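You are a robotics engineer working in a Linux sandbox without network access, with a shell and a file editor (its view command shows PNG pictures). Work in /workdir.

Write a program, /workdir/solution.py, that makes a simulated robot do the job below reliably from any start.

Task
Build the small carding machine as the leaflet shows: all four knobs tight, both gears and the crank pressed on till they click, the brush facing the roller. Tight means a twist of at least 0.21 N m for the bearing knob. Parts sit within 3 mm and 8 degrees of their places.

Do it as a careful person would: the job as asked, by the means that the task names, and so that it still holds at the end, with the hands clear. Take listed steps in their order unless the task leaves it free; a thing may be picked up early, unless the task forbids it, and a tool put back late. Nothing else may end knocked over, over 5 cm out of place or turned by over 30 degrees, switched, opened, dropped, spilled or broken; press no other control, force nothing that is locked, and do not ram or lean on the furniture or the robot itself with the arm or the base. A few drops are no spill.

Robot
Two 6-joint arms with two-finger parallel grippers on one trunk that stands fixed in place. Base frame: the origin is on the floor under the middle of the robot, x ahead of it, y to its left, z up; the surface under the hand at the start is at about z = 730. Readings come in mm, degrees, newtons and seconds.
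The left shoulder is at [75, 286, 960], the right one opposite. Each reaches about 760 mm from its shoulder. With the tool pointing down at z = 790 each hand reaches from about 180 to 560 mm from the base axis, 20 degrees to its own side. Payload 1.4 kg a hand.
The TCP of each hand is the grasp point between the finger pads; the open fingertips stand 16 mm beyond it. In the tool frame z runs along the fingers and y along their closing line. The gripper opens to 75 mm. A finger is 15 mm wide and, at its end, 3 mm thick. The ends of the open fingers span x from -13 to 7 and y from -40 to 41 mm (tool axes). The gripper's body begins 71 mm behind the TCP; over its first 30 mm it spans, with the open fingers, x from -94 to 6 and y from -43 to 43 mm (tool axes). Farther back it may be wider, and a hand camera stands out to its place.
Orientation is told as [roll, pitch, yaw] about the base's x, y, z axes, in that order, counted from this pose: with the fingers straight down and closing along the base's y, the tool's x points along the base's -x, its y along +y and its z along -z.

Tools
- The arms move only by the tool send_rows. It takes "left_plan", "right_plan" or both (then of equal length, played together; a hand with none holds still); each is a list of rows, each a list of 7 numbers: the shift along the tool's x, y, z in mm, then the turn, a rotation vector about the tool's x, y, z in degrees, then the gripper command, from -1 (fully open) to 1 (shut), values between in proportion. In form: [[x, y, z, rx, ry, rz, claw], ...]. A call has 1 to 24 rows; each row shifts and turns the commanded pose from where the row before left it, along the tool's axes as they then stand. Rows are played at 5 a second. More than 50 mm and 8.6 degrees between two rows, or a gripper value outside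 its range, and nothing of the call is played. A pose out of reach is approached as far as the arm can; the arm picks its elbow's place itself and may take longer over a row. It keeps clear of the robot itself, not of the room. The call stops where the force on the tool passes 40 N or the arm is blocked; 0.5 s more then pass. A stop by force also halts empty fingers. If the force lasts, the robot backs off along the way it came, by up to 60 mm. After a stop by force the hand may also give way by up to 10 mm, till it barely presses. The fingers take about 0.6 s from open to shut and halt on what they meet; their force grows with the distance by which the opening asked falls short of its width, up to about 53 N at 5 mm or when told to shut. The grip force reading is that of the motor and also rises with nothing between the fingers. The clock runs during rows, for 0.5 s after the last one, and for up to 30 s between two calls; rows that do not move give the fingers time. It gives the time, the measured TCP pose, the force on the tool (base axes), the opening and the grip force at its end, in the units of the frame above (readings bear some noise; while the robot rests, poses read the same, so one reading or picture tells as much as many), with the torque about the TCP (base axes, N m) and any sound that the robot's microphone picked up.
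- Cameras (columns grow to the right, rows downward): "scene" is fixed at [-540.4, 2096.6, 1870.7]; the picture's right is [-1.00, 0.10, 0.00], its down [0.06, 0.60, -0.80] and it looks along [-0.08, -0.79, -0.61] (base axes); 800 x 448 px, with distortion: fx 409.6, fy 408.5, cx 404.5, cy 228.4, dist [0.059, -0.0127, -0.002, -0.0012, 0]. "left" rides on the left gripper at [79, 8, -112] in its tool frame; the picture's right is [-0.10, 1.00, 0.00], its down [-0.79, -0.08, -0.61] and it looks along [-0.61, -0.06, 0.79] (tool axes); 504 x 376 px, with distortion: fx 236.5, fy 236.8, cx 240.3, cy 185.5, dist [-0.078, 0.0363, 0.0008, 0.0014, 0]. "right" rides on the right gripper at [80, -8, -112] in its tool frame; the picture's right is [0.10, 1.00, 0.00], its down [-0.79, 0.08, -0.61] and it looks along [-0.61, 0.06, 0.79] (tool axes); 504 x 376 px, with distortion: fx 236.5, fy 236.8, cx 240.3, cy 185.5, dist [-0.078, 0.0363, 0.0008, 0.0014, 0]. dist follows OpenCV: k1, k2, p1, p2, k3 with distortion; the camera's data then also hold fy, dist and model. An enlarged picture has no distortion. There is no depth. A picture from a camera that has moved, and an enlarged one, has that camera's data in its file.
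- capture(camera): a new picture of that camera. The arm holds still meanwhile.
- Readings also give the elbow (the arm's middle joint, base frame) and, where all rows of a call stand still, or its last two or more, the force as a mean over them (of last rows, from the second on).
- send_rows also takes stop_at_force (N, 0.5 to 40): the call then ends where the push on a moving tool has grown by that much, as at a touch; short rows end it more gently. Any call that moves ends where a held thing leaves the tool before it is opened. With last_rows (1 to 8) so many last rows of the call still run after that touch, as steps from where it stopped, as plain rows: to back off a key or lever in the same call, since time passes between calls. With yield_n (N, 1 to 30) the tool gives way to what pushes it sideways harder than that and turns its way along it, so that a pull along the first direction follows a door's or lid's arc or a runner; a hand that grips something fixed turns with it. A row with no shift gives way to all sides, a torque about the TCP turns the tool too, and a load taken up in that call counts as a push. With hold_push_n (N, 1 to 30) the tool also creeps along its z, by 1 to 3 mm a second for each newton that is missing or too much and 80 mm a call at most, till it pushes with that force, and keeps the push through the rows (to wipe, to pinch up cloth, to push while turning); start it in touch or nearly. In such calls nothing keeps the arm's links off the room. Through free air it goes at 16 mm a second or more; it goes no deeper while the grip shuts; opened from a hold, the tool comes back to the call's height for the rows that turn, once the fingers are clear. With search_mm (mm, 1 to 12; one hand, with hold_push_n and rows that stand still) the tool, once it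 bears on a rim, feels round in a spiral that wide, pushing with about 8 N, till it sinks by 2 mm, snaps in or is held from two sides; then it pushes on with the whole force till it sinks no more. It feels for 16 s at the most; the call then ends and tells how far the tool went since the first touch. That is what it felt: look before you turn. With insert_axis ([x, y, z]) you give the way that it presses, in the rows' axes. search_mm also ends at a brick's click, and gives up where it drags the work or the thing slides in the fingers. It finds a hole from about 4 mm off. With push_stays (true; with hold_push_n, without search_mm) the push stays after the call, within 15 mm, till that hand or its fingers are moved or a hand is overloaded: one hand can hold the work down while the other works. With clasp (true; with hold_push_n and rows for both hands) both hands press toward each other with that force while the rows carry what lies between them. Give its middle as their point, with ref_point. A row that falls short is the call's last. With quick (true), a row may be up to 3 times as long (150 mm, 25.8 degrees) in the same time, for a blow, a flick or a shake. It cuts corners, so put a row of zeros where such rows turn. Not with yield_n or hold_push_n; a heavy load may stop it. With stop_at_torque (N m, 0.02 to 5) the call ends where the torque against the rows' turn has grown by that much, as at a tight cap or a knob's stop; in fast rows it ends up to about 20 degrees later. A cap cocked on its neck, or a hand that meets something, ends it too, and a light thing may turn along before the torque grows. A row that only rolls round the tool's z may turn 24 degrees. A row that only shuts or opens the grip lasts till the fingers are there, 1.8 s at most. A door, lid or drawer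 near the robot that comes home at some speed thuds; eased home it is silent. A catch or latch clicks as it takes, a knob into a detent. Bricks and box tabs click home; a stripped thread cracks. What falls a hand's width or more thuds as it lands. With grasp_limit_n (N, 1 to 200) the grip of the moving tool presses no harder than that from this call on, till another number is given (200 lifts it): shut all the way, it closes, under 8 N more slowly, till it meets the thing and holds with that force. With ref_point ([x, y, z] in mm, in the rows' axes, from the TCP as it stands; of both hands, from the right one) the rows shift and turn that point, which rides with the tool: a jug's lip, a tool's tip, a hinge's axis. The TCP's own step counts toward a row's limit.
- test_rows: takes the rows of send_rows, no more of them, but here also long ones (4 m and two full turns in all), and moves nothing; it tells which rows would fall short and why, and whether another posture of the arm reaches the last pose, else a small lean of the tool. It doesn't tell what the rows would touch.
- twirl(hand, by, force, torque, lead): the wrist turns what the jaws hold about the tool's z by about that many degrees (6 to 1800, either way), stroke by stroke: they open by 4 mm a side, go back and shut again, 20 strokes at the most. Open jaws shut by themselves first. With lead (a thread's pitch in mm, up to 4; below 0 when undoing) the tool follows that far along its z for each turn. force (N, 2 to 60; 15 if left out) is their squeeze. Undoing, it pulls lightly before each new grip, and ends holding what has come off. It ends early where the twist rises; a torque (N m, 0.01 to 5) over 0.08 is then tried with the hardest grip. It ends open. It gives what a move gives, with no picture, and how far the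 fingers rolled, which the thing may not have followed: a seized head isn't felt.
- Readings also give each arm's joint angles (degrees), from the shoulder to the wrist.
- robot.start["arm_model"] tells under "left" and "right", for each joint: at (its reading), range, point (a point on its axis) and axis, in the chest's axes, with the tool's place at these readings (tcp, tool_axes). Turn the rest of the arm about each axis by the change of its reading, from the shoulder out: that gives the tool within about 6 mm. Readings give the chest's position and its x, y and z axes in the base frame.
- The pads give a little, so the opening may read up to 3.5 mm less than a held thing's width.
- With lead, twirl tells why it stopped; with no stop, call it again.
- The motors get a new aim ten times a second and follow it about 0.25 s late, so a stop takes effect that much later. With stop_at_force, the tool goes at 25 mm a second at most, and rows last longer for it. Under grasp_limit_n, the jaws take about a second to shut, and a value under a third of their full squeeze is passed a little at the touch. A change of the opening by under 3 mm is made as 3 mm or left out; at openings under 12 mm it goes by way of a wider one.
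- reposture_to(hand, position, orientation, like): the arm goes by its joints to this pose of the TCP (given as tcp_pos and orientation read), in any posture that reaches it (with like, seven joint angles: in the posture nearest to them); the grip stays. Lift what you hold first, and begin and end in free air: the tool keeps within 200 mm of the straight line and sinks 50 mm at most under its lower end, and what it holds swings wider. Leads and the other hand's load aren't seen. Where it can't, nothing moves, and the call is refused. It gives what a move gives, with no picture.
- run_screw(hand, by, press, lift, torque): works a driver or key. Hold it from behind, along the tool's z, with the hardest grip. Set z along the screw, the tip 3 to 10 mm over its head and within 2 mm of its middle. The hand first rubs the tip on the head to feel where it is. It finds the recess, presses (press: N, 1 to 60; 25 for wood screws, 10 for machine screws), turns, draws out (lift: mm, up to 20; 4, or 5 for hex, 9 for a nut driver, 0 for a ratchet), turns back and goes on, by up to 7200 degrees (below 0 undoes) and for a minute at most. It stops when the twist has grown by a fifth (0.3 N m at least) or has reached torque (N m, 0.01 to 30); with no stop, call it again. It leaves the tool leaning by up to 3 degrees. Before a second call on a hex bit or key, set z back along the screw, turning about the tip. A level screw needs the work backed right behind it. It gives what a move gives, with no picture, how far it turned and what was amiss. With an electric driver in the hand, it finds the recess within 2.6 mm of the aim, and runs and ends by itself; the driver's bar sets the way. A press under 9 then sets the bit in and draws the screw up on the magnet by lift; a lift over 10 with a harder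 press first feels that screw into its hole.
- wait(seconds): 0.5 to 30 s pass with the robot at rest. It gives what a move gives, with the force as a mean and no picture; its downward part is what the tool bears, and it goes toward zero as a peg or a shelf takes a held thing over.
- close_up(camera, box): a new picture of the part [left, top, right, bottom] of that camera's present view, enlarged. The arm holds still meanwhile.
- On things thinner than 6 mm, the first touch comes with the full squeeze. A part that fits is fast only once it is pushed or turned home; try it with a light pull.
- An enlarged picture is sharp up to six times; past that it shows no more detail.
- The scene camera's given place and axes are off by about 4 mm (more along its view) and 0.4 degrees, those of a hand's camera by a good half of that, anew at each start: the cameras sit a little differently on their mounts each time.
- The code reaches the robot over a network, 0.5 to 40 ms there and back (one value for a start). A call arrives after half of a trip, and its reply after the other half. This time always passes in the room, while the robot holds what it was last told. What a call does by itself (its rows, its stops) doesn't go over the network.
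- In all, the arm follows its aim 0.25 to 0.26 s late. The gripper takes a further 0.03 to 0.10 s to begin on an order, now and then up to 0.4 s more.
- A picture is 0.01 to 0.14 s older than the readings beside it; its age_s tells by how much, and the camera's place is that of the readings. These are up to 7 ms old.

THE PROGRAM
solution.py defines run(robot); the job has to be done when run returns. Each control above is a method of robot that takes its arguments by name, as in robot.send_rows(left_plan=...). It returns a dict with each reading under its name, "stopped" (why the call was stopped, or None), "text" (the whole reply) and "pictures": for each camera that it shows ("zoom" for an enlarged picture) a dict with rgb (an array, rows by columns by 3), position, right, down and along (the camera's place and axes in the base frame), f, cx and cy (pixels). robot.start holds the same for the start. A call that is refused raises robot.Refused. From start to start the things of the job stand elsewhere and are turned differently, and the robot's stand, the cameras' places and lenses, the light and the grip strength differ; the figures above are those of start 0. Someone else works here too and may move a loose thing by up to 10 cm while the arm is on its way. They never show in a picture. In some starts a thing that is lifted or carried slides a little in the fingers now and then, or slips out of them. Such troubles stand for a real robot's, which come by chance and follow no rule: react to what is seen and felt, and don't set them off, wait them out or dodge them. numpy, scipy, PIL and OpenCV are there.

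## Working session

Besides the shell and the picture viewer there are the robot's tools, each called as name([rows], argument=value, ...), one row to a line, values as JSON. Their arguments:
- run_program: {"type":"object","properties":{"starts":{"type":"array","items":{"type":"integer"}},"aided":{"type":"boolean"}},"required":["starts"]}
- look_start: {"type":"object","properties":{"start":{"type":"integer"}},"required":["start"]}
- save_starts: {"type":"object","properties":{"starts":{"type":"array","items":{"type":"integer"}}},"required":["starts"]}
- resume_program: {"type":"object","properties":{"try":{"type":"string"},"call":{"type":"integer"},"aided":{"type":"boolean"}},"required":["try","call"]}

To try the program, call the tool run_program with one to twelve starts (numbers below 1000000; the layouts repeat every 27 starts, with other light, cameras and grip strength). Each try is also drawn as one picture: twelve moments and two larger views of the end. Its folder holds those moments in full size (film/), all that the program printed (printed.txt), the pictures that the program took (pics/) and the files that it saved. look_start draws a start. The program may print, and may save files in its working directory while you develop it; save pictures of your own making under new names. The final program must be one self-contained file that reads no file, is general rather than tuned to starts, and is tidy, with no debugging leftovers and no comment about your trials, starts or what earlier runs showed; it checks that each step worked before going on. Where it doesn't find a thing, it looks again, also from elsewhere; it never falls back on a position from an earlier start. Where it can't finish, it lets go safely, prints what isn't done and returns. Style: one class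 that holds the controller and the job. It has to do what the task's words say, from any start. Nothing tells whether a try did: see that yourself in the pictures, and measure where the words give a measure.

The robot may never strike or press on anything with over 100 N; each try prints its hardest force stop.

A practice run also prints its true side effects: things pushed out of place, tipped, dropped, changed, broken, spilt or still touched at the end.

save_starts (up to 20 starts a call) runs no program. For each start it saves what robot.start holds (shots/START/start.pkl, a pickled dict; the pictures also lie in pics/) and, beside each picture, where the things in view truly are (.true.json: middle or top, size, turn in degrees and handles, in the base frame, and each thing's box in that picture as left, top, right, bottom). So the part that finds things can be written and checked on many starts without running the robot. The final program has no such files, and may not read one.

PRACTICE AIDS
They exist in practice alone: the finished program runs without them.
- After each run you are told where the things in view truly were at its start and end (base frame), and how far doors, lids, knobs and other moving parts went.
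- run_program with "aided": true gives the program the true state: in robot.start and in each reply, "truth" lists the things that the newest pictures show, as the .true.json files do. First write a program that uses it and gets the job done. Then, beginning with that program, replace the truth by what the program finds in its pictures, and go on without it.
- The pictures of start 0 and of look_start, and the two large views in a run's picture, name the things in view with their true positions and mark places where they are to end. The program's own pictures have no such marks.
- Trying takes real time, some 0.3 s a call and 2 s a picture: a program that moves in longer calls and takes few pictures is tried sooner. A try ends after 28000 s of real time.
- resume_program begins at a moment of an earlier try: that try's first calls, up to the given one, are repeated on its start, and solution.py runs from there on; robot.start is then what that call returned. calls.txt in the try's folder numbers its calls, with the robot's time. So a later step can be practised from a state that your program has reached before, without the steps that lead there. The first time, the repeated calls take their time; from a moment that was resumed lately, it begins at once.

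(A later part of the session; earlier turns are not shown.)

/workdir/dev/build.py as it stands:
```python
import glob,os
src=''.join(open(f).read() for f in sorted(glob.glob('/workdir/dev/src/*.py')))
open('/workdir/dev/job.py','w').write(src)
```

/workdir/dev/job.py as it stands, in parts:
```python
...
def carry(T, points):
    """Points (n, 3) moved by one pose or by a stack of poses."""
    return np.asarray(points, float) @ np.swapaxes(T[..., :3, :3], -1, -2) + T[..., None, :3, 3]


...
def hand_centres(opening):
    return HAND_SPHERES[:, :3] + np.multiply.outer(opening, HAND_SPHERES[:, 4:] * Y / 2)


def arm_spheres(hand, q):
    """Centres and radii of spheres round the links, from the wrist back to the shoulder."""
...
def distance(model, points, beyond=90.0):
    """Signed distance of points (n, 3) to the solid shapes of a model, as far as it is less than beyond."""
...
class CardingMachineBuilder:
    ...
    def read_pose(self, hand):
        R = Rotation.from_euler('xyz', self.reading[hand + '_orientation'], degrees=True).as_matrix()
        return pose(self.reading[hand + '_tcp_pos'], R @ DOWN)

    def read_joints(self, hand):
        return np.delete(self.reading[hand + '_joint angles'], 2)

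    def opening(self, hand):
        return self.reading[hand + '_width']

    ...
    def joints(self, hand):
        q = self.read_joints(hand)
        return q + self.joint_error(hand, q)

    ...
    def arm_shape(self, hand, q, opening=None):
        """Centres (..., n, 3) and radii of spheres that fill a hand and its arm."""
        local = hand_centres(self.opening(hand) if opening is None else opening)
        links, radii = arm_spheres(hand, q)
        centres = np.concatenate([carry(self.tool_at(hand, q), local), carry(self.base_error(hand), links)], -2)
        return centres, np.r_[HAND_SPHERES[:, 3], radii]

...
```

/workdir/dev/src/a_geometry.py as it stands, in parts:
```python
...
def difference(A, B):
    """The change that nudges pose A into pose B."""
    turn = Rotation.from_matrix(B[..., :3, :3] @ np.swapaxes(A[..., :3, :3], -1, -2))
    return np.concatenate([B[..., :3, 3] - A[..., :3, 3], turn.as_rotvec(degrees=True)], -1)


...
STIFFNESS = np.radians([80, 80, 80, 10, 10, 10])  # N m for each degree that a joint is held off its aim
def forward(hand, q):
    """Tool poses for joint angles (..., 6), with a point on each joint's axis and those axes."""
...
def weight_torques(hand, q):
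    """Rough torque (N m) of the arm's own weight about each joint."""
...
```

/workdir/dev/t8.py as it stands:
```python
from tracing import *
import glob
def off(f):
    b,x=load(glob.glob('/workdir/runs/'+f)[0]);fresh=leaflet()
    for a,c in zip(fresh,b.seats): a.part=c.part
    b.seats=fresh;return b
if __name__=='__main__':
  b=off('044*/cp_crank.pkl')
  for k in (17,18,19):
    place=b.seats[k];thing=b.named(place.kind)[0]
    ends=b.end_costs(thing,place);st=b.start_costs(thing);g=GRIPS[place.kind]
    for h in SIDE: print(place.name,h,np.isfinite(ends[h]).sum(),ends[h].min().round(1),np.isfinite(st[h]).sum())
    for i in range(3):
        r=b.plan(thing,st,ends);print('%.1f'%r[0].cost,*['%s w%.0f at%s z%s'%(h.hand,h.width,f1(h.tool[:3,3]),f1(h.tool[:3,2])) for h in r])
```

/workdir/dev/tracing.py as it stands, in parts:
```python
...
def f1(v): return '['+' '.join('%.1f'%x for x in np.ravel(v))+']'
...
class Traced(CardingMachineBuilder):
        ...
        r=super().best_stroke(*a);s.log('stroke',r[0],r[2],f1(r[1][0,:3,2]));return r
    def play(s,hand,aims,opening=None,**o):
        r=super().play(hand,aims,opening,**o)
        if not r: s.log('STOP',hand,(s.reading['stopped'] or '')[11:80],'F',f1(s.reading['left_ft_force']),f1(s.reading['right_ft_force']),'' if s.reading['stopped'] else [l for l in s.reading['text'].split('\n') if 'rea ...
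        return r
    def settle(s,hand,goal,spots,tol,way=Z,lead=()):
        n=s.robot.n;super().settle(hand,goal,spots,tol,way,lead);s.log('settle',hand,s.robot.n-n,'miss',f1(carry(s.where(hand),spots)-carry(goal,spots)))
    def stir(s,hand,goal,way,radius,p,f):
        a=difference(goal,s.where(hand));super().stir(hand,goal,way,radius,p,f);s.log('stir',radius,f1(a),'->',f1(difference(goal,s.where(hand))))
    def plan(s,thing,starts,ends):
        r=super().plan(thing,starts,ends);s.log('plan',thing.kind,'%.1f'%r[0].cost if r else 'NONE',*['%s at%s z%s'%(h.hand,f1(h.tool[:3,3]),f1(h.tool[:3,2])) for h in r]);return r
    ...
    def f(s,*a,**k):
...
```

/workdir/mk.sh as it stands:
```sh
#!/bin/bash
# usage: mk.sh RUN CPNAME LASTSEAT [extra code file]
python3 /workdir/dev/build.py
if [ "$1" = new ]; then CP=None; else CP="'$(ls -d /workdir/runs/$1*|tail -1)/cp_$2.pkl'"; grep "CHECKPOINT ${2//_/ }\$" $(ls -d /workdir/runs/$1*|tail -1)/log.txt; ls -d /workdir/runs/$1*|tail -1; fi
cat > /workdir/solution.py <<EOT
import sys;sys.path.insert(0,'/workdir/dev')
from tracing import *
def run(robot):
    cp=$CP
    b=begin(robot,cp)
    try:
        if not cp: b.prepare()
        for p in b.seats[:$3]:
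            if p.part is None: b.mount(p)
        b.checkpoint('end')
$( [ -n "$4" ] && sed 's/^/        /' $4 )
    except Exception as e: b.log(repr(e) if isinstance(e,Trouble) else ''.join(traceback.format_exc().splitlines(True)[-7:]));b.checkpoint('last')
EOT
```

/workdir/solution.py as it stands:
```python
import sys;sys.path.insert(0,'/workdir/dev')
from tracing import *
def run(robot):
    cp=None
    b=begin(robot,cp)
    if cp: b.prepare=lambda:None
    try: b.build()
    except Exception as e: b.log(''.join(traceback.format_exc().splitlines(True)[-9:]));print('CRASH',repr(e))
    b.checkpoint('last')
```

View /workdir/pics/sheet.png

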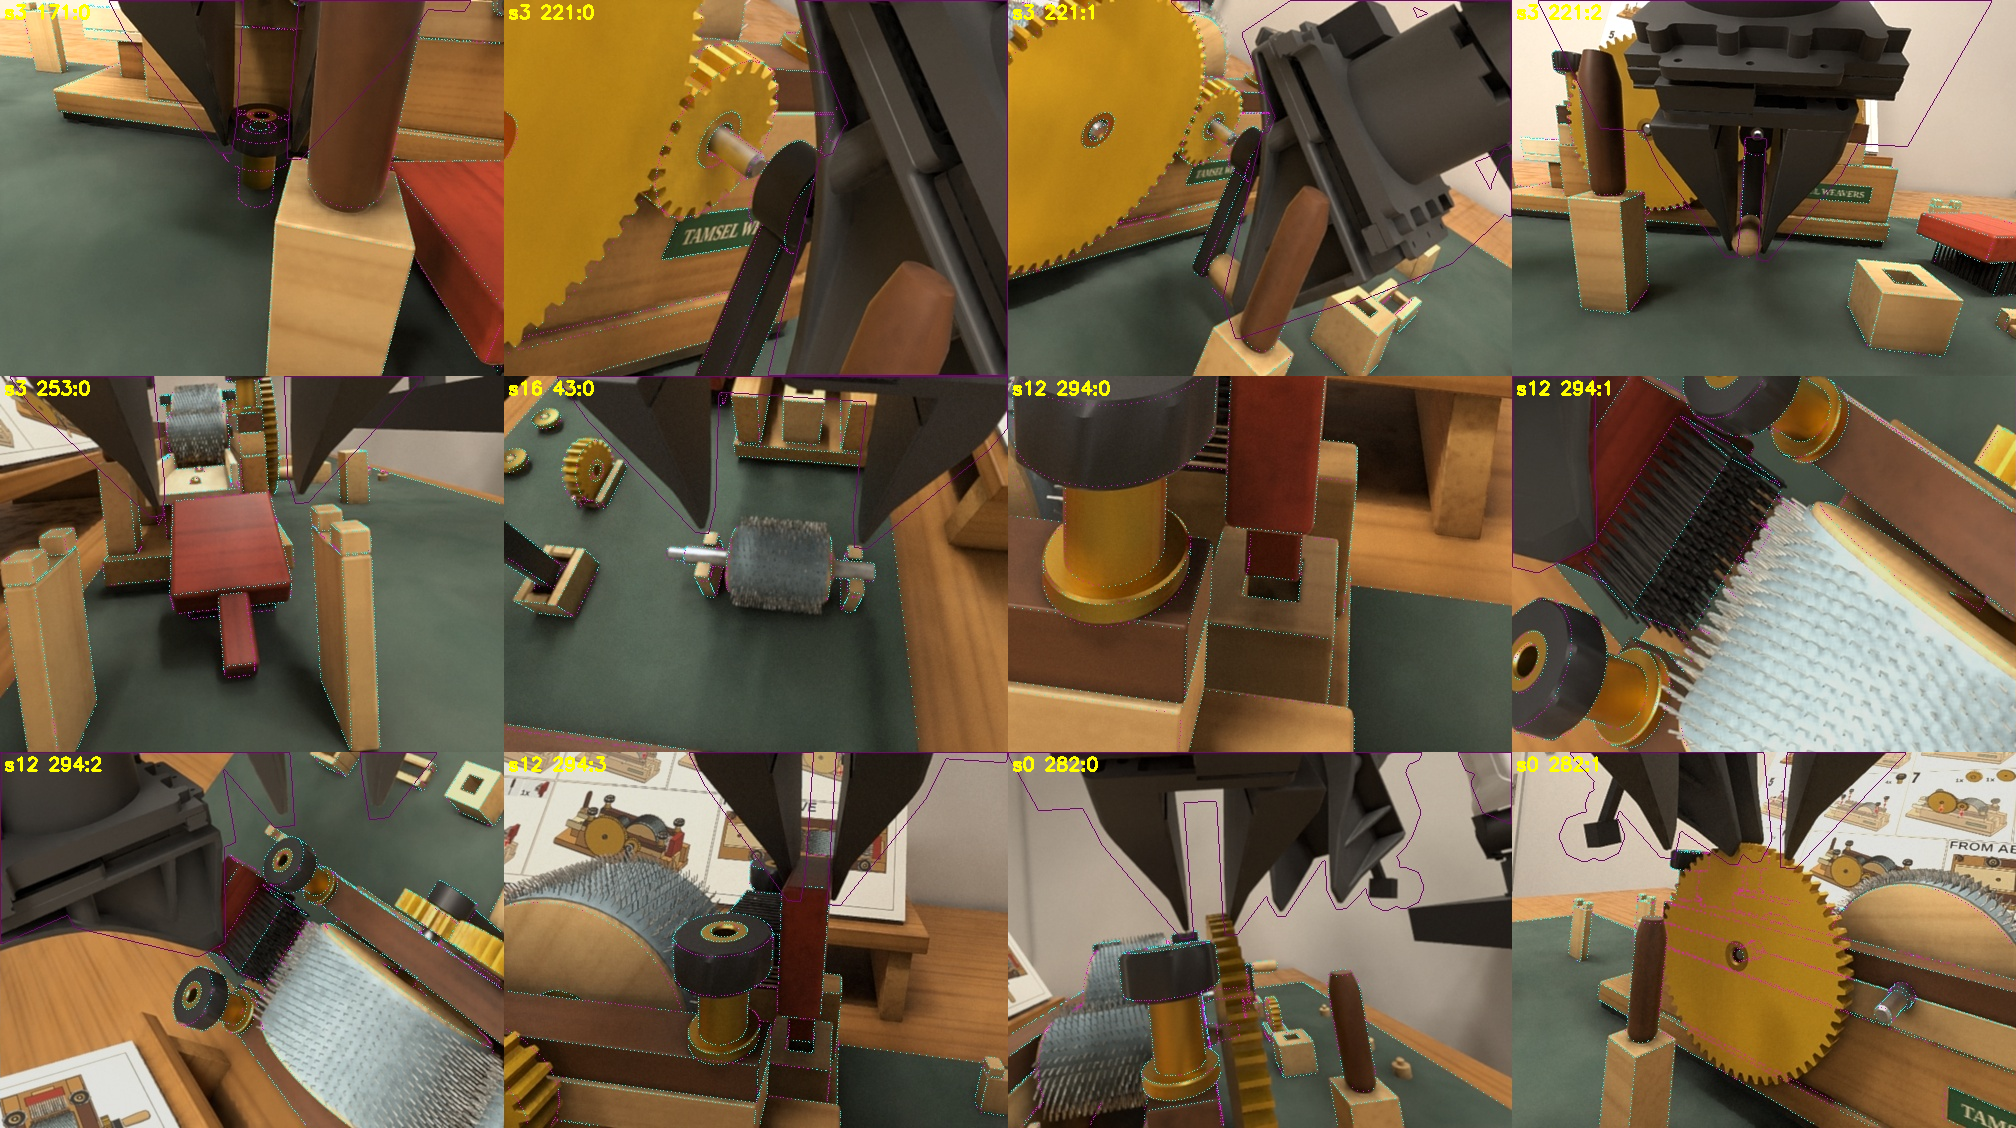

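```bash
cd /workdir/dev;  export PYTHONPATH=/workdir/dev:$PYTHONPATH; cat > /tmp/a.py <<'EOF'
from t8 import *
for c in ('t2','t9','t4','t7','t3'):
    b=off('051_start12/cp_%s.pkl'%c);h='right';a=b.arms[h]
    q=b.read_joints(h)
    print(c,b.reading['stopped'][:60],) if b.reading['stopped'] else print(c)
    print('  q',f1(q),'sag',f1(a.sag),'aim offset by sag',f1(difference(forward(h,q)[0],forward(h,q+a.sag)[0])),'F',f1(b.reading[h+'_ft_force']),b.reading[h+'_moment'])
    print('  offs',f1(a.errors[OFFSET]),'flex',a.errors[FLEX].round(2),'w',f1(weight_torques(h,q)))
print(STIFFNESS)
EOF
python3 /tmp/a.py; grep -n "STIFFNESS" src/a_geometry.py; grep "settle" ../runs/051_start*/log.txt | awk '{for(i=1;i<=NF;i++) if($i=="settle"){split($1,a,"/"); k=a[3]" "$(i+1); n[k]++; s[k]+=$(i+2); if($(i+2)>=7) f[k]++}} END{for(k in n) print k,n[k],s[k]/n[k],f[k]}' | sort
```

```text
t2 stopped in row 1 (right hand): the arm was blocked; the comm
  q [61.0 17.7 118.4 -23.6 108.7 -33.8] sag [0.0 0.0 0.0 0.0 0.0 0.0] aim offset by sag [0.0 0.0 0.0 0.0 0.0 0.0] F [0.3 -0.1 0.1] [0.0, 0.01, -0.02]
  offs [-1.4 -0.4 0.5 9.1 -2.5 -1.2] flex [ 0.   -0.01  0.01  0.07 -0.04 -0.  ] w [0.0 8.3 5.7 1.3 -0.1 0.0]
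t9 stopped in row 1 (right hand): the arm was blocked; the comm
  q [42.7 17.4 135.6 -73.5 52.9 -6.4] sag [0.4 1.5 -1.1 -1.5 1.0 0.2] aim offset by sag [3.8 5.0 1.4 0.9 -0.5 -0.5] F [-0.5 -0.2 -0.7] [-0.04, -0.03, 0.02]
  offs [-1.3 -0.2 -0.1 9.7 -2.4 -0.9] flex [ 0.   -0.01  0.02 -0.1  -0.08  0.12] w [0.0 7.3 4.8 1.4 -0.1 0.0]
t4 stopped in row 8 (right hand): the force on the tool passed 
  q [36.2 49.4 60.6 42.0 82.7 -28.6] sag [-1.6 4.0 0.7 -4.0 3.4 -0.9] aim offset by sag [19.6 -17.8 -35.4 -3.2 -1.5 -2.4] F [5.1 5.4 2.8] [0.05, 0.04, 0.03]
  offs [-1.4 -0.3 -0.0 9.5 -2.5 -1.0] flex [ 0.   -0.01  0.03  0.03  0.07 -0.02] w [0.0 12.3 5.8 0.7 0.0 0.0]
t7 stopped in row 8 (right hand): the force on the tool passed 
  q [36.9 48.7 61.4 38.9 87.2 -17.2] sag [0.3 4.0 0.4 -4.0 0.8 -1.5] aim offset by sag [6.2 4.0 -34.0 -1.4 -0.6 1.1] F [2.8 2.9 1.3] [0.03, 0.05, 0.02]
  offs [-1.3 -0.2 -0.1 9.6 -2.4 -0.9] flex [ 0.   -0.01  0.03 -0.03 -0.01  0.05] w [0.0 12.3 5.9 0.7 0.0 0.0]
t3
  q [22.9 52.5 56.4 32.4 46.8 -55.7] sag [-0.0 0.1 -0.0 0.1 -0.7 0.7] aim offset by sag [-1.9 1.2 -0.0 0.6 0.9 0.1] F [-4.5 -1.4 1.3] [0.07, -0.03, -0.04]
  offs [-1.4 -0.4 0.2 9.4 -2.5 -1.3] flex [ 0.   -0.01  0.03  0.08  0.12 -0.01] w [0.0 12.8 6.0 0.9 0.3 0.0]
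[1.4  1.4  1.4  0.17 0.17 0.17]
102:STIFFNESS = np.radians([80, 80, 80, 10, 10, 10])  # N m for each degree that a joint is held off its aim
051_start0 left 147 1.91156 10
051_start0 right 109 1.69725 1
051_start12 left 121 2.47934 16
051_start12 right 114 3 14
051_start16 left 72 1.54167 1
051_start16 right 46 1.47826 1
051_start2 left 69 2.97101 9
051_start2 right 34 2.08824 2
051_start3 left 100 1.97 5
051_start3 right 99 1.78788 2
051_start5 left 53 2.20755 4
051_start5 right 21 1.57143 
```

```bash
cd /workdir/dev; sed -n 60,204p src/a_geometry.py
```

```text
    change = np.asarray(change, float)
    return pose(T[..., :3, 3] + change[..., :3], turning(change[..., 3:]) @ T[..., :3, :3])


def shifted(T, shift):
    return pose(T[..., :3, 3] + shift, T[..., :3, :3])


def difference(A, B):
    """The change that nudges pose A into pose B."""
    turn = Rotation.from_matrix(B[..., :3, :3] @ np.swapaxes(A[..., :3, :3], -1, -2))
    return np.concatenate([B[..., :3, 3] - A[..., :3, 3], turn.as_rotvec(degrees=True)], -1)


def length(v):
    return np.sqrt((np.asarray(v) ** 2).sum(-1))


def unit(v):
    return v / np.maximum(length(v), 1e-9)[..., None]


def grid(*values):
    return [g.ravel() for g in np.meshgrid(*values, indexing='ij')]


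def twists(origin, axes=np.eye(3)):
    """Columns: motion at the base origin for unit shifts along, then unit turns about, the axes."""
    turns = np.radians(axes.T)
    return np.block([[axes, np.cross(origin, turns).T], [np.zeros((3, 3)), turns.T]])


# ---------------------------------------------------------------- arms

SIDE = {'left': 1, 'right': -1}
OTHER = {'left': 'right', 'right': 'left'}
JOINT_LOW = np.array([-148, -88, 2, -88, 2, -118.0])
JOINT_HIGH = np.array([173, 118, 175, 88, 178, 118.0])
SHOULDER = np.array([60, 300, 960.0])
SHOULDER_OUT, UPPER_ARM, FOREARM, WRIST = 20, 264, np.array([245, 0, 60.0]), 74
WRIST_TO_TCP = np.array([44, 0, 166.3])
FULL_OPENING = 75
STIFFNESS = np.radians([80, 80, 80, 10, 10, 10])  # N m for each degree that a joint is held off its aim


def forward(hand, q):
    """Tool poses for joint angles (..., 6), with a point on each joint's axis and those axes."""
    side, q = SIDE[hand], np.moveaxis(np.asarray(q, float), -1, 0)
    swing = spin(2, -side * q[0])
    upper = swing @ spin(1, q[1])
    fore = upper @ spin(1, q[2] - 90)
    pitch = fore @ spin(1, q[3])
    yaw = pitch @ spin(2, side * (q[4] - 90))
    R = yaw @ spin(0, -side * q[5]) @ spin(1, 90)
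    base = SHOULDER * [1, side, 1] + 0 * swing[..., 0]
    shoulder = base + SHOULDER_OUT * swing[..., 0]
    elbow = shoulder + UPPER_ARM * upper[..., 2]
    wrist = elbow + fore @ FOREARM
    centre = wrist + WRIST * pitch[..., 0]
    points = np.stack([base, shoulder, elbow, wrist, centre, centre], -2)
    across = swing[..., 1]
    axes = np.stack([-side * swing[..., 2], across, across, across, side * pitch[..., 2], -side * yaw[..., 0]], -2)
    return pose(centre + R @ WRIST_TO_TCP, R), points, axes


def backward(hand, T):
    """Joint angles for tool poses, and how much room (about mm) is left to the limits of the arm."""
    side, R = SIDE[hand], T[..., :3, :3]
    centre = T[..., :3, 3] - R @ WRIST_TO_TCP - SHOULDER * [1, side, 1]
    swing = np.degrees(np.arctan2(centre[..., 1], centre[..., 0]))
    M = spin(2, -swing) @ R @ spin(1, -90)
    pitch = np.arctan2(-M[..., 2, 0], M[..., 0, 0])
    yaw = np.degrees(np.arcsin(np.clip(M[..., 1, 0], -1, 1)))
    roll = np.degrees(np.arctan2(-M[..., 1, 2], M[..., 1, 1]))
    out = length(centre[..., :2]) - SHOULDER_OUT - WRIST * np.cos(pitch)
    up = centre[..., 2] + WRIST * np.sin(pitch)
    span, a, b = np.hypot(out, up), UPPER_ARM, length(FOREARM)
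    lean = np.degrees(np.arctan2(out, up) - np.arccos(np.clip((a * a + span ** 2 - b * b) / (2 * a * span), -1, 1)))
    bend = np.degrees(np.arccos(np.clip((span ** 2 - a * a - b * b) / (2 * a * b), -1, 1))
                      + np.arctan2(FOREARM[2], FOREARM[0]))
    q = np.stack([-side * swing, lean, bend, np.degrees(pitch) - lean - bend + 90, 90 + side * yaw, -side * roll], -1)
    return q, np.minimum(a + b - span, slack(q))


def slack(q):
    """How much room (about mm) joint angles leave to the stretched arm and to the joints' limits."""
    free = np.minimum(q - JOINT_LOW, JOINT_HIGH - q) - [6, 6, 0, 6, 20, 6]
    bend = np.radians(q[..., 2]) - np.arctan2(FOREARM[2], FOREARM[0])
    return np.minimum((UPPER_ARM + length(FOREARM)) * (1 - np.cos(np.maximum(bend, 0) / 2)), 4 * free.min(-1))


def strain(room):
    """The cost of working with little room: an arm that is nearly stretched follows its aim badly."""
    return 25 / room + (19 / room) ** 4


def weight_torques(hand, q):
    """Rough torque (N m) of the arm's own weight about each joint."""
    tool, points, axes = forward(hand, q)
    links = (points[..., 1:5, :] + points[..., 2:6, :]) / 2
    centres = np.concatenate([links, carry(tool, [[-35, 0, -90]])], -2)
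    newtons = np.array([14, 10, 4.5, 4, 7.0])
    beyond = np.arange(5) >= np.arange(6)[:, None] - 1
    arms = ((centres[..., None, :, :] - points[..., None, :]) * (newtons * beyond)[..., None]).sum(-2)
    return (np.cross(arms, -Z) * axes).sum(-1) / 1000


def hand_outline(opening):
    """Convex pieces of a hand in its tool frame, as corner points."""
    finger = np.array([[7.5, 0, 17], [7.5, 4, 17], [-7.5, 0, 17], [-7.5, 4, 17], [8, 0, -66], [8, 27, -66],
                       [8, 25, -48], [-58, 0, -41], [-58, 20, -41], [-58, 0, -66]]) + [0, opening / 2 - 0.5, 0]
    knuckle = np.array(list(itertools.product((-95, -50), (opening / 2 - 12, opening / 2 + 20), (-52, -66))))
    body = np.array(list(itertools.product((-95, 8), (-48, 48), (-62, -100))))
    return [finger, finger * [1, -1, 1], knuckle, knuckle * [1, -1, 1], body]


def hand_spheres():
    """Spheres (x, y, z, radius, finger side) that fill a shut hand in its tool frame."""
    rows = [(14, 1.8, (-5, 0, 5)), (7, 2.4, (-10, -3, 4.5)), (-1, 3.2, (-17, -7, 4)), (-10, 4.2, (-24, -15, -6, 3)),
            (-22, 6.5, (-33, -21, -10, 1)), (-36, 9.5, (-43, -28, -14, -2)), (-52, 12.5, (-50, -35, -20, -5))]
    spheres = [(x, side * r, z, r, side) for z, r, xs in rows for x in xs for side in (1, -1)]
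    spheres += [(x, side * 6, -63, 13, side) for x in (-82, -66) for side in (1, -1)]
    spheres += [(x, y, -78, 16, 0) for x in (-79, -55, -31, -8) for y in (-29, 0, 29)]
    spheres += [(-44, 0, z, 32, 0) for z in (-110, -140, -170, -195)] + [(-81, 0, -102, 19, 0)]
    spheres += [(x, 0, -125, 12, 0) for x in (0, 20, 40, 60)] + [(89, y, -122, 17, 0) for y in (-8, 8)]
    return np.array(spheres, float)


HAND_SPHERES = hand_spheres()


def hand_centres(opening):
    return HAND_SPHERES[:, :3] + np.multiply.outer(opening, HAND_SPHERES[:, 4:] * Y / 2)


def arm_spheres(hand, q):
    """Centres and radii of spheres round the links, from the wrist back to the shoulder."""
    _, points, axes = forward(hand, q)
    shoulder, elbow, wrist, centre = (points[..., k, :] for k in (1, 2, 3, 4))
    centres = [centre + 72 * SIDE[hand] * axes[..., 4, :]] + [wrist + s * (centre - wrist) for s in (0, 0.6)]
    centres += [wrist + s * (elbow - wrist) for s in (0.25, 0.5, 0.75, 1)]
    centres += [elbow + s * (shoulder - elbow) for s in (0.25, 0.5, 0.75)]
    return np.stack(centres, -2), np.array([44, 44, 44, 42, 45, 50, 55, 50, 50, 50.0])
```

```bash
cd /workdir/dev;  export PYTHONPATH=/workdir/dev:$PYTHONPATH; cat > /tmp/a.py <<'EOF'
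from t8 import *
def shape(b,h,true):
    q=b.joints(h) if true else b.read_joints(h)
    if true: return b.arm_shape(h,q)
    l,r=arm_spheres(h,q)
    return np.r_[carry(forward(h,q)[0],hand_centres(b.opening(h))),l],np.r_[HAND_SPHERES[:,3],r]
for c in ('t2','t9'):
    b=off('051_start12/cp_%s.pkl'%c)
    print(c,[l for l in b.reading['text'].split('\n') if not l.startswith(('left','right','chest'))],b.opening('left'),b.opening('right'))
    for true in (1,0):
        (a,ra),(d,rd)=shape(b,'left',true),shape(b,'right',true)
        D=cdist(a,d)-ra[:,None]-rd
        print(' true' if true else ' read',*['%d/%d: %.1f'%(i,j,D[np.ix_(ra>i,rd>j)].min()) for i,j in ((0,0),(9,0),(0,9),(9,9),(15,15),(20,20))])
        print('  trunk',[round((distance(TRUNK,x)-r)[:-3].min(),1) for x,r in ((a,ra),(d,rd))])
EOF
python3 /tmp/a.py; grep -h "would meet\|blocked" ../runs/04*/log.txt ../runs/05*/log.txt | cut -c1-220 | tail -20
```

```text
t2 ['time_s: 564.2', 'stops so far: 1', 'stopped in row 1 (right hand): the arm was blocked; the commanded pose is now the measured one'] 17.2 28.1
 true 0/0: 23.1 9/0: 23.1 0/9: 23.1 9/9: 23.1 15/15: 23.1 20/20: 132.7
  trunk [np.float64(35.0), np.float64(35.0)]
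 read 0/0: -10.4 9/0: -10.4 0/9: -10.4 9/9: -10.4 15/15: -0.6 20/20: 137.3
  trunk [np.float64(35.0), np.float64(35.0)]
t9 ['time_s: 2601.8', 'stops so far: 4, the hardest at 40 N', 'stopped in row 1 (right hand): the arm was blocked; the commanded pose is now the measured one'] 11.1 26.0
 true 0/0: 41.6 9/0: 51.0 0/9: 78.4 9/9: 94.1 15/15: 111.6 20/20: 203.4
  trunk [np.float64(35.0), np.float64(35.0)]
 read 0/0: 52.5 9/0: 52.5 0/9: 78.0 9/9: 78.0 15/15: 113.4 20/20: 211.8
  trunk [np.float64(35.0), np.float64(35.0)]
 774   974   STOP right  F [0.1 -0.1 1.1] [-3.0 -3.1 -0.2] ['right hand out of reach, approached as far as the arm can: row 8 (row 8: the arm would meet the other arm; short by 1.0 mm and 6.0 degrees)'] q [36.9 36.2 92.3
 780   980   STOP right  F [1.1 -0.2 0.6] [-3.6 -3.9 -0.8] ['right hand out of reach, approached as far as the arm can: row 8 (row 8: the arm would meet the other arm; short by 1.0 mm and 5.0 degrees)'] q [36.9 36.5 92.1
 785   987   STOP right  F [0.4 -0.1 -0.3] [-2.2 -2.7 0.5] ['right hand out of reach, approached as far as the arm can: row 8 (row 8: the arm would meet the other arm; short by 1.0 mm and 5.0 degrees)'] q [37.3 36.0 91.3
 792   994   STOP right  F [0.3 -0.3 0.6] [0.4 -0.6 0.1] ['right hand out of reach, approached as far as the arm can: row 8 (row 8: the arm would meet the other arm; short by 1.0 mm and 4.0 degrees)'] q [36.9 36.8 91.7 1
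 798  1001   STOP right  F [1.0 -0.2 -0.3] [-1.8 -1.7 0.8] ['right hand out of reach, approached as far as the arm can: row 8 (row 8: the arm would meet the other arm; short by 1.0 mm and 6.0 degrees)'] q [37.0 36.2 91.3
 804  1010   STOP right  F [0.8 0.3 -0.2] [-2.6 -3.2 0.2] ['right hand out of reach, approached as far as the arm can: row 15 (row 15: the arm would meet the other arm; short by 1.0 mm and 6.0 degrees)'] q [36.8 36.8 92.
 809  1017   STOP right  F [0.9 0.1 0.4] [-2.8 -2.4 1.0] ['right hand out of reach, approached as far as the arm can: row 15 (row 15: the arm would meet the other arm; short by 1.0 mm and 6.0 degrees)'] q [37.0 36.2 91.9
 816  1026   STOP right  F [0.4 -0.5 0.3] [-0.6 -2.3 -1.2] ['right hand out of reach, approached as far as the arm can: row 15 (row 15: the arm would meet the other arm; short by 0.0 mm and 4.0 degrees)'] q [37.3 36.6 92
 822  1035   STOP right  F [0.3 -0.1 0.1] [0.5 0.0 1.6] ['right hand out of reach, approached as far as the arm can: row 15 (row 15: the arm would meet the other arm; short by 1.0 mm and 5.0 degrees)'] q [37.1 36.1 92.2 
 828  1043   STOP right  F [0.3 -0.4 0.4] [-3.2 -2.6 0.4] ['right hand out of reach, approached as far as the arm can: row 15 (row 15: the arm would meet the other arm; short by 1.0 mm and 6.0 degrees)'] q [36.8 36.5 91.
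 833  1050   STOP right  F [1.0 0.0 0.3] [-3.7 -3.4 -1.3] ['right hand out of reach, approached as far as the arm can: row 15 (row 15: the arm would meet the other arm; short by 1.0 mm and 6.0 degrees)'] q [36.8 36.8 91.
 839  1059   STOP right  F [0.3 -0.3 -0.2] [-2.6 -2.0 1.1] ['right hand out of reach, approached as far as the arm can: row 15 (row 15: the arm would meet the other arm; short by 1.0 mm and 6.0 degrees)'] q [36.9 36.4 91
1108  1592   STOP left  F [-3.7 -1.5 9.8] [1.2 -0.7 -0.6] ["left hand out of reach, approached as far as the arm can: row 1 (row 1: the arm would meet the robot's body; short by 4.0 mm and 1.0 degrees)"] q [65.2 45.7 125
1109  1592   STOP left  F [-4.5 -2.3 9.2] [0.3 -0.5 1.1] ["left hand out of reach, approached as far as the arm can: row 1 (row 1: the arm would meet the robot's body; short by 8.0 mm and 1.0 degrees)"] q [65.2 45.7 125.
 291   399   TROUBLE stopped in row 12 (left hand): the arm was blocked
 463   564    TROUBLE stopped in row 1 (right hand): the arm was blocked
1613  2269   STOP right  F [-3.3 0.1 24.6] [-10.2 -1.2 2.9] ['right hand out of reach, approached as far as the arm can: row 3 (row 3: the arm would meet the other arm; short by 12.0 mm and 3.0 degrees)'] q [58.2 44.0 12
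1617  2277   STOP right  F [-2.0 1.1 24.4] [-10.1 -1.2 2.9] ['right hand out of reach, approached as far as the arm can: row 3 (row 3: the arm would meet the other arm; short by 22.0 mm and 4.0 degrees)'] q [58.1 43.8 12
1854  2602    TROUBLE stopped in row 1 (right hand): the arm was blocked
 500   623   STOP left  F [-1.6 1.1 0.4] [-0.2 -0.1 0.6] ['left hand out of reach, approached as far as the arm can: row 5 (row 5: the arm would meet the other arm; short by 14.0 mm and 0.0 degrees)'] q [56.7 34.3 97.5 2
```

```bash
cd /workdir/dev; python3 - <<'EOF'
s=open('tracing.py').read()
s=s.replace("""    def play(s,hand,aims,opening=None,**o):
        r=super().play(hand,aims,opening,**o)
""","""    def play(s,hand,aims,opening=None,**o):
        a0=s.arms[hand].aim;q0=s.read_joints(hand);r=None
        try: r=super().play(hand,aims,opening,**o)
        finally:
            st=[];f=sys._getframe(1)
            while f and len(st)<7: st.append(f.f_code.co_name);f=f.f_back
            ld=s.arms[hand].load
            with open('plays.pkl','ab') as out: pickle.dump(dict(n=s.robot.n,hand=hand,aims=np.array([a0,*aims]),q0=q0,q=s.read_joints(hand),pose=s.read_pose(hand),ok=r,opening=opening,o=o,sag=s.arms[hand].sag,F=s.reading[hand+'_ft_force'],load=ld.kind if ld else None,stack=st,t=s.reading['time_s'],width=s.opening(hand)),out)
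""")
open('tracing.py','w').write(s)
EOF
cd ..; ./mk.sh new x 2
```

```text
(no output)
```

run_program(starts=[12,3,16,25])

```text
start 12: the program ran to its end; ended at 162 s after 113 calls; force stops 0; side effects: none; picture: runs/052_start12/film.png
truly, at the start (base frame, mm): feed chute middle [303.0, 212.0, 749.0], turned -44.0 degrees; bearing block middle [445.0, 478.0, 747.0], turned 0.0 degrees; bearing cap middle [445.0, -238.0, 746.0], turned 0.0 degrees; brass washer middle [310.0, 30.0, 749.0], turned -90.0 degrees; brass washer middle [310.0, -20.0, 749.0], turned -90.0 degrees; bearing block middle [445.0, 526.0, 747.0], turned 0.0 degrees; bearing cap middle [489.0, -337.0, 744.0], turned -28.0 degrees; brass washer middle [310.0, -70.0, 749.0], turned -90.0 degrees; brass washer middle [310.0, -120.0, 749.0], turned -90.0 degrees; large carding roller middle [517.0, 377.0, 798.0], turned -90.0 degrees; small carding roller middle [524.0, -143.0, 768.0], turned -90.0 degrees; packer brush middle [389.0, 66.0, 763.0], turned 140.0 degrees; batt pick middle [385.0, 125.0, 793.0], turned -90.0 degrees; bearing knob middle [280.0, 427.0, 755.0], turned -65.0 degrees; bearing knob middle [333.0, 440.0, 755.0], turned 15.0 degrees; bearing knob middle [449.0, 277.0, 755.0], turned -39.0 degrees
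truly, at the end (base frame, mm): feed chute middle [535.0, 227.0, 797.0], turned 90.0 degrees; bearing block middle [445.0, 478.0, 747.0], turned 0.0 degrees; bearing cap middle [445.0, -238.0, 746.0], turned 0.0 degrees; brass washer middle [310.0, 30.0, 749.0], turned -90.0 degrees; brass washer middle [310.0, -20.0, 749.0], turned -90.0 degrees; bearing block middle [575.0, 104.0, 813.0], turned -90.0 degrees; bearing cap middle [489.0, -337.0, 744.0], turned -28.0 degrees; brass washer middle [310.0, -70.0, 749.0], turned -90.0 degrees; brass washer middle [310.0, -120.0, 749.0], turned -90.0 degrees; large carding roller middle [517.0, 377.0, 798.0], turned -90.0 degrees; small carding roller middle [524.0, -143.0, 768.0], turned -90.0 degrees; packer brush middle [389.0, 66.0, 763.0], turned 140.0 degrees; batt pick middle [385.0, 125.0, 793.0], turned -90.0 degrees; bearing knob middle [280.0, 427.0, 755.0], turned -65.0 degrees; bearing knob middle [333.0, 440.0, 755.0], turned 15.0 degrees; bearing knob middle [449.0, 277.0, 755.0], turned -39.0 degrees

start 3: the program ran to its end; ended at 148 s after 107 calls; force stops 0; side effects: none; picture: runs/052_start3/film.png
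truly, at the start (base frame, mm): feed chute middle [335.0, 125.0, 749.0], turned -90.0 degrees; bearing block middle [516.0, 392.0, 747.0], turned 7.0 degrees; bearing cap middle [395.0, -338.0, 746.0], turned 0.0 degrees; brass washer middle [260.0, -70.0, 749.0], turned -90.0 degrees; brass washer middle [260.0, -120.0, 749.0], turned -90.0 degrees; bearing block middle [371.0, 486.0, 738.0], turned 0.0 degrees; bearing cap middle [405.0, -428.0, 744.0], turned -170.0 degrees; brass washer middle [260.0, -170.0, 749.0], turned -90.0 degrees; brass washer middle [260.0, -220.0, 749.0], turned -90.0 degrees; large carding roller middle [467.0, 278.0, 798.0], turned -90.0 degrees; small carding roller middle [474.0, -242.0, 768.0], turned -90.0 degrees; packer brush middle [362.0, -33.0, 758.0], turned 78.0 degrees; batt pick middle [335.0, 25.0, 793.0], turned -90.0 degrees; bearing knob middle [260.0, 276.0, 755.0], turned -180.0 degrees; bearing knob middle [396.0, 53.0, 755.0], turned 8.0 degrees; bearing knob middle [227.0, 107.0, 755.0], turned -114.0 degrees
truly, at the end (base frame, mm): feed chute middle [485.0, 128.0, 797.0], turned -90.0 degrees; bearing block middle [525.0, 5.0, 813.0], turned -90.0 degrees; bearing cap middle [395.0, -338.0, 746.0], turned 0.0 degrees; brass washer middle [260.0, -70.0, 749.0], turned -90.0 degrees; brass washer middle [260.0, -120.0, 749.0], turned -90.0 degrees; bearing block middle [371.0, 486.0, 738.0], turned 0.0 degrees; bearing cap middle [405.0, -428.0, 744.0], turned -170.0 degrees; brass washer middle [260.0, -170.0, 749.0], turned -90.0 degrees; brass washer middle [260.0, -220.0, 749.0], turned -90.0 degrees; large carding roller middle [467.0, 278.0, 798.0], turned -90.0 degrees; small carding roller middle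 [474.0, -243.0, 768.0], turned -90.0 degrees; packer brush middle [362.0, -33.0, 758.0], turned 78.0 degrees; batt pick middle [335.0, 25.0, 793.0], turned -90.0 degrees; bearing knob middle [260.0, 276.0, 755.0], turned -180.0 degrees; bearing knob middle [396.0, 53.0, 755.0], turned 8.0 degrees; bearing knob middle [227.0, 107.0, 755.0], turned -114.0 degrees

start 16: the program ran to its end; ended at 207 s after 139 calls; force stops 0; side effects: none; picture: runs/052_start16/film.png
truly, at the start (base frame, mm): feed chute middle [335.0, 75.0, 749.0], turned -90.0 degrees; bearing block middle [395.0, 328.0, 747.0], turned 0.0 degrees; bearing cap middle [395.0, -388.0, 746.0], turned 0.0 degrees; brass washer middle [260.0, -120.0, 749.0], turned -90.0 degrees; brass washer middle [260.0, -170.0, 749.0], turned -90.0 degrees; bearing block middle [371.0, 424.0, 744.0], turned -171.0 degrees; bearing cap middle [395.0, -436.0, 746.0], turned 0.0 degrees; brass washer middle [260.0, -220.0, 749.0], turned -90.0 degrees; brass washer middle [260.0, -270.0, 749.0], turned -90.0 degrees; large carding roller middle [467.0, 227.0, 798.0], turned -90.0 degrees; small carding roller middle [474.0, -293.0, 768.0], turned -90.0 degrees; packer brush middle [386.0, -120.0, 758.0], turned 70.0 degrees; batt pick middle [335.0, -25.0, 793.0], turned -90.0 degrees; bearing knob middle [410.0, -70.0, 752.0], turned -17.0 degrees; bearing knob middle [247.0, 274.0, 755.0], turned -115.0 degrees; bearing knob middle [214.0, 180.0, 746.0], turned -106.0 degrees
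truly, at the end (base frame, mm): feed chute middle [485.0, 78.0, 797.0], turned -90.0 degrees; bearing block middle [525.0, -44.0, 813.0], turned -90.0 degrees; bearing cap middle [395.0, -388.0, 746.0], turned 0.0 degrees; brass washer middle [260.0, -120.0, 749.0], turned -90.0 degrees; brass washer middle [260.0, -170.0, 749.0], turned -90.0 degrees; bearing block middle [371.0, 424.0, 744.0], turned -171.0 degrees; bearing cap middle [395.0, -436.0, 746.0], turned 0.0 degrees; brass washer middle [260.0, -220.0, 749.0], turned -90.0 degrees; brass washer middle [260.0, -270.0, 749.0], turned -90.0 degrees; large carding roller middle [467.0, 227.0, 798.0], turned -90.0 degrees; small carding roller middle [474.0, -293.0, 768.0], turned -90.0 degrees; packer brush middle [386.0, -120.0, 758.0], turned 64.0 degrees; batt pick middle [335.0, -25.0, 793.0], turned -90.0 degrees; bearing knob middle [410.0, -70.0, 752.0], turned -17.0 degrees; bearing knob middle [247.0, 274.0, 755.0], turned -115.0 degrees; bearing knob middle [214.0, 180.0, 746.0], turned -106.0 degrees
far block: the block is not where it was

start 25: the program ran to its end; ended at 217 s after 149 calls; force stops 0; side effects: none; picture: runs/052_start25/film.png
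truly, at the start (base frame, mm): feed chute middle [252.0, 55.0, 749.0], turned 13.0 degrees; bearing block middle [395.0, 428.0, 747.0], turned 0.0 degrees; bearing cap middle [395.0, -288.0, 746.0], turned 0.0 degrees; brass washer middle [260.0, -20.0, 749.0], turned -90.0 degrees; brass washer middle [260.0, -70.0, 749.0], turned -90.0 degrees; bearing block middle [315.0, 505.0, 747.0], turned 177.0 degrees; bearing cap middle [395.0, -336.0, 746.0], turned 0.0 degrees; brass washer middle [260.0, -120.0, 749.0], turned -90.0 degrees; brass washer middle [260.0, -170.0, 749.0], turned -90.0 degrees; large carding roller middle [467.0, 328.0, 798.0], turned -90.0 degrees; small carding roller middle [474.0, -192.0, 768.0], turned -90.0 degrees; packer brush middle [335.0, -43.0, 777.0], turned -90.0 degrees; batt pick middle [335.0, 75.0, 793.0], turned -90.0 degrees; bearing knob middle [386.0, 126.0, 755.0], turned -133.0 degrees; bearing knob middle [398.0, -103.0, 755.0], turned 107.0 degrees; bearing knob middle [392.0, -3.0, 755.0], turned -4.0 degrees
truly, at the end (base frame, mm): feed chute middle [485.0, 177.0, 797.0], turned -90.0 degrees; bearing block middle [395.0, 428.0, 747.0], turned 0.0 degrees; bearing cap middle [395.0, -288.0, 746.0], turned 0.0 degrees; brass washer middle [260.0, -20.0, 749.0], turned -90.0 degrees; brass washer middle [260.0, -70.0, 749.0], turned -90.0 degrees; bearing block middle [524.0, 55.0, 813.0], turned -90.0 degrees; bearing cap middle [395.0, -336.0, 746.0], turned 0.0 degrees; brass washer middle [260.0, -120.0, 749.0], turned -90.0 degrees; brass washer middle [260.0, -170.0, 749.0], turned -90.0 degrees; large carding roller middle [467.0, 327.0, 798.0], turned -90.0 degrees; small carding roller middle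 [474.0, -193.0, 768.0], turned -90.0 degrees; packer brush middle [335.0, -43.0, 777.0], turned -90.0 degrees; batt pick middle [335.0, 75.0, 793.0], turned -90.0 degrees; bearing knob middle [386.0, 126.0, 755.0], turned -133.0 degrees; bearing knob middle [398.0, -103.0, 755.0], turned 107.0 degrees; bearing knob middle [392.0, -3.0, 755.0], turned -4.0 degrees
```

```bash
cd /workdir; ls; ls dev dev/src; wc -l dev/src/*.py; cat full.sh mk.sh
```

```text
dev
full.sh
kin0.py
mk.sh
pics
runs
shots
solution.py
start0
stitch.py
tab.py
dev:
__pycache__
ba.py
base.py
body.py
build.py
c2.py
c3.py
cams22.pkl
cams_047_start12.pkl
cams_047_start25.pkl
col.py
dbg.py
e1.py
ed.py
feas.py
feas2.py
job.py
kin.py
kinfit.py
kinfit2.py
lg.sh
m1.pkl
m1.py
m2.pkl
m2.py
m3.py
measure.py
o1
o2
see.py
see2.py
sheet.py
src
src_047
src_048
st
t1.py
t10.py
t11.py
t12.py
t13.py
t14.py
t15.py
t16.py
t2.py
t3.py
t4.py
t5.py
t6.py
t7.py
t8.py
t9.py
tones.pkl
tracing.py
tri.py
truth.py
x1.py

dev/src:
a_geometry.py
b_shapes.py
c_kit.py
c_kit2.py
d_state.py
e_vision.py
f_finding.py
g_motion.py
h_planning.py
i_handling.py
i_screwing.py
i_tpress.py
i_udrag.py
j_job.py
   204 dev/src/a_geometry.py
   172 dev/src/b_shapes.py
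   140 dev/src/c_kit.py
   106 dev/src/c_kit2.py
   174 dev/src/d_state.py
   271 dev/src/e_vision.py
   253 dev/src/f_finding.py
   318 dev/src/g_motion.py
   136 dev/src/h_planning.py
   270 dev/src/i_handling.py
    62 dev/src/i_screwing.py
    72 dev/src/i_tpress.py
    85 dev/src/i_udrag.py
   133 dev/src/j_job.py
  2396 total
#!/bin/bash
# whole job, traced; with RUN CP it goes on from a checkpoint
python3 /workdir/dev/build.py
if [ -z "$1" ]; then CP=None; else CP="'$(ls -d /workdir/runs/$1*|tail -1)/cp_$2.pkl'"; grep "CHECKPOINT ${2//_/ }\$" $(ls -d /workdir/runs/$1*|tail -1)/log.txt|tail -1; ls -d /workdir/runs/$1*|tail -1; fi
cat > /workdir/solution.py <<EOT
import sys;sys.path.insert(0,'/workdir/dev')
from tracing import *
def run(robot):
    cp=$CP
    b=begin(robot,cp)
    if cp: b.prepare=lambda:None
    try: b.build()
    except Exception as e: b.log(''.join(traceback.format_exc().splitlines(True)[-9:]));print('CRASH',repr(e))
    b.checkpoint('last')
EOT
#!/bin/bash
# usage: mk.sh RUN CPNAME LASTSEAT [extra code file]
python3 /workdir/dev/build.py
if [ "$1" = new ]; then CP=None; else CP="'$(ls -d /workdir/runs/$1*|tail -1)/cp_$2.pkl'"; grep "CHECKPOINT ${2//_/ }\$" $(ls -d /workdir/runs/$1*|tail -1)/log.txt; ls -d /workdir/runs/$1*|tail -1; fi
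cat > /workdir/solution.py <<EOT
import sys;sys.path.insert(0,'/workdir/dev')
from tracing import *
def run(robot):
    cp=$CP
    b=begin(robot,cp)
    try:
        if not cp: b.prepare()
        for p in b.seats[:$3]:
            if p.part is None: b.mount(p)
        b.checkpoint('end')
$( [ -n "$4" ] && sed 's/^/        /' $4 )
    except Exception as e: b.log(repr(e) if isinstance(e,Trouble) else ''.join(traceback.format_exc().splitlines(True)[-7:]));b.checkpoint('last')
EOT
```

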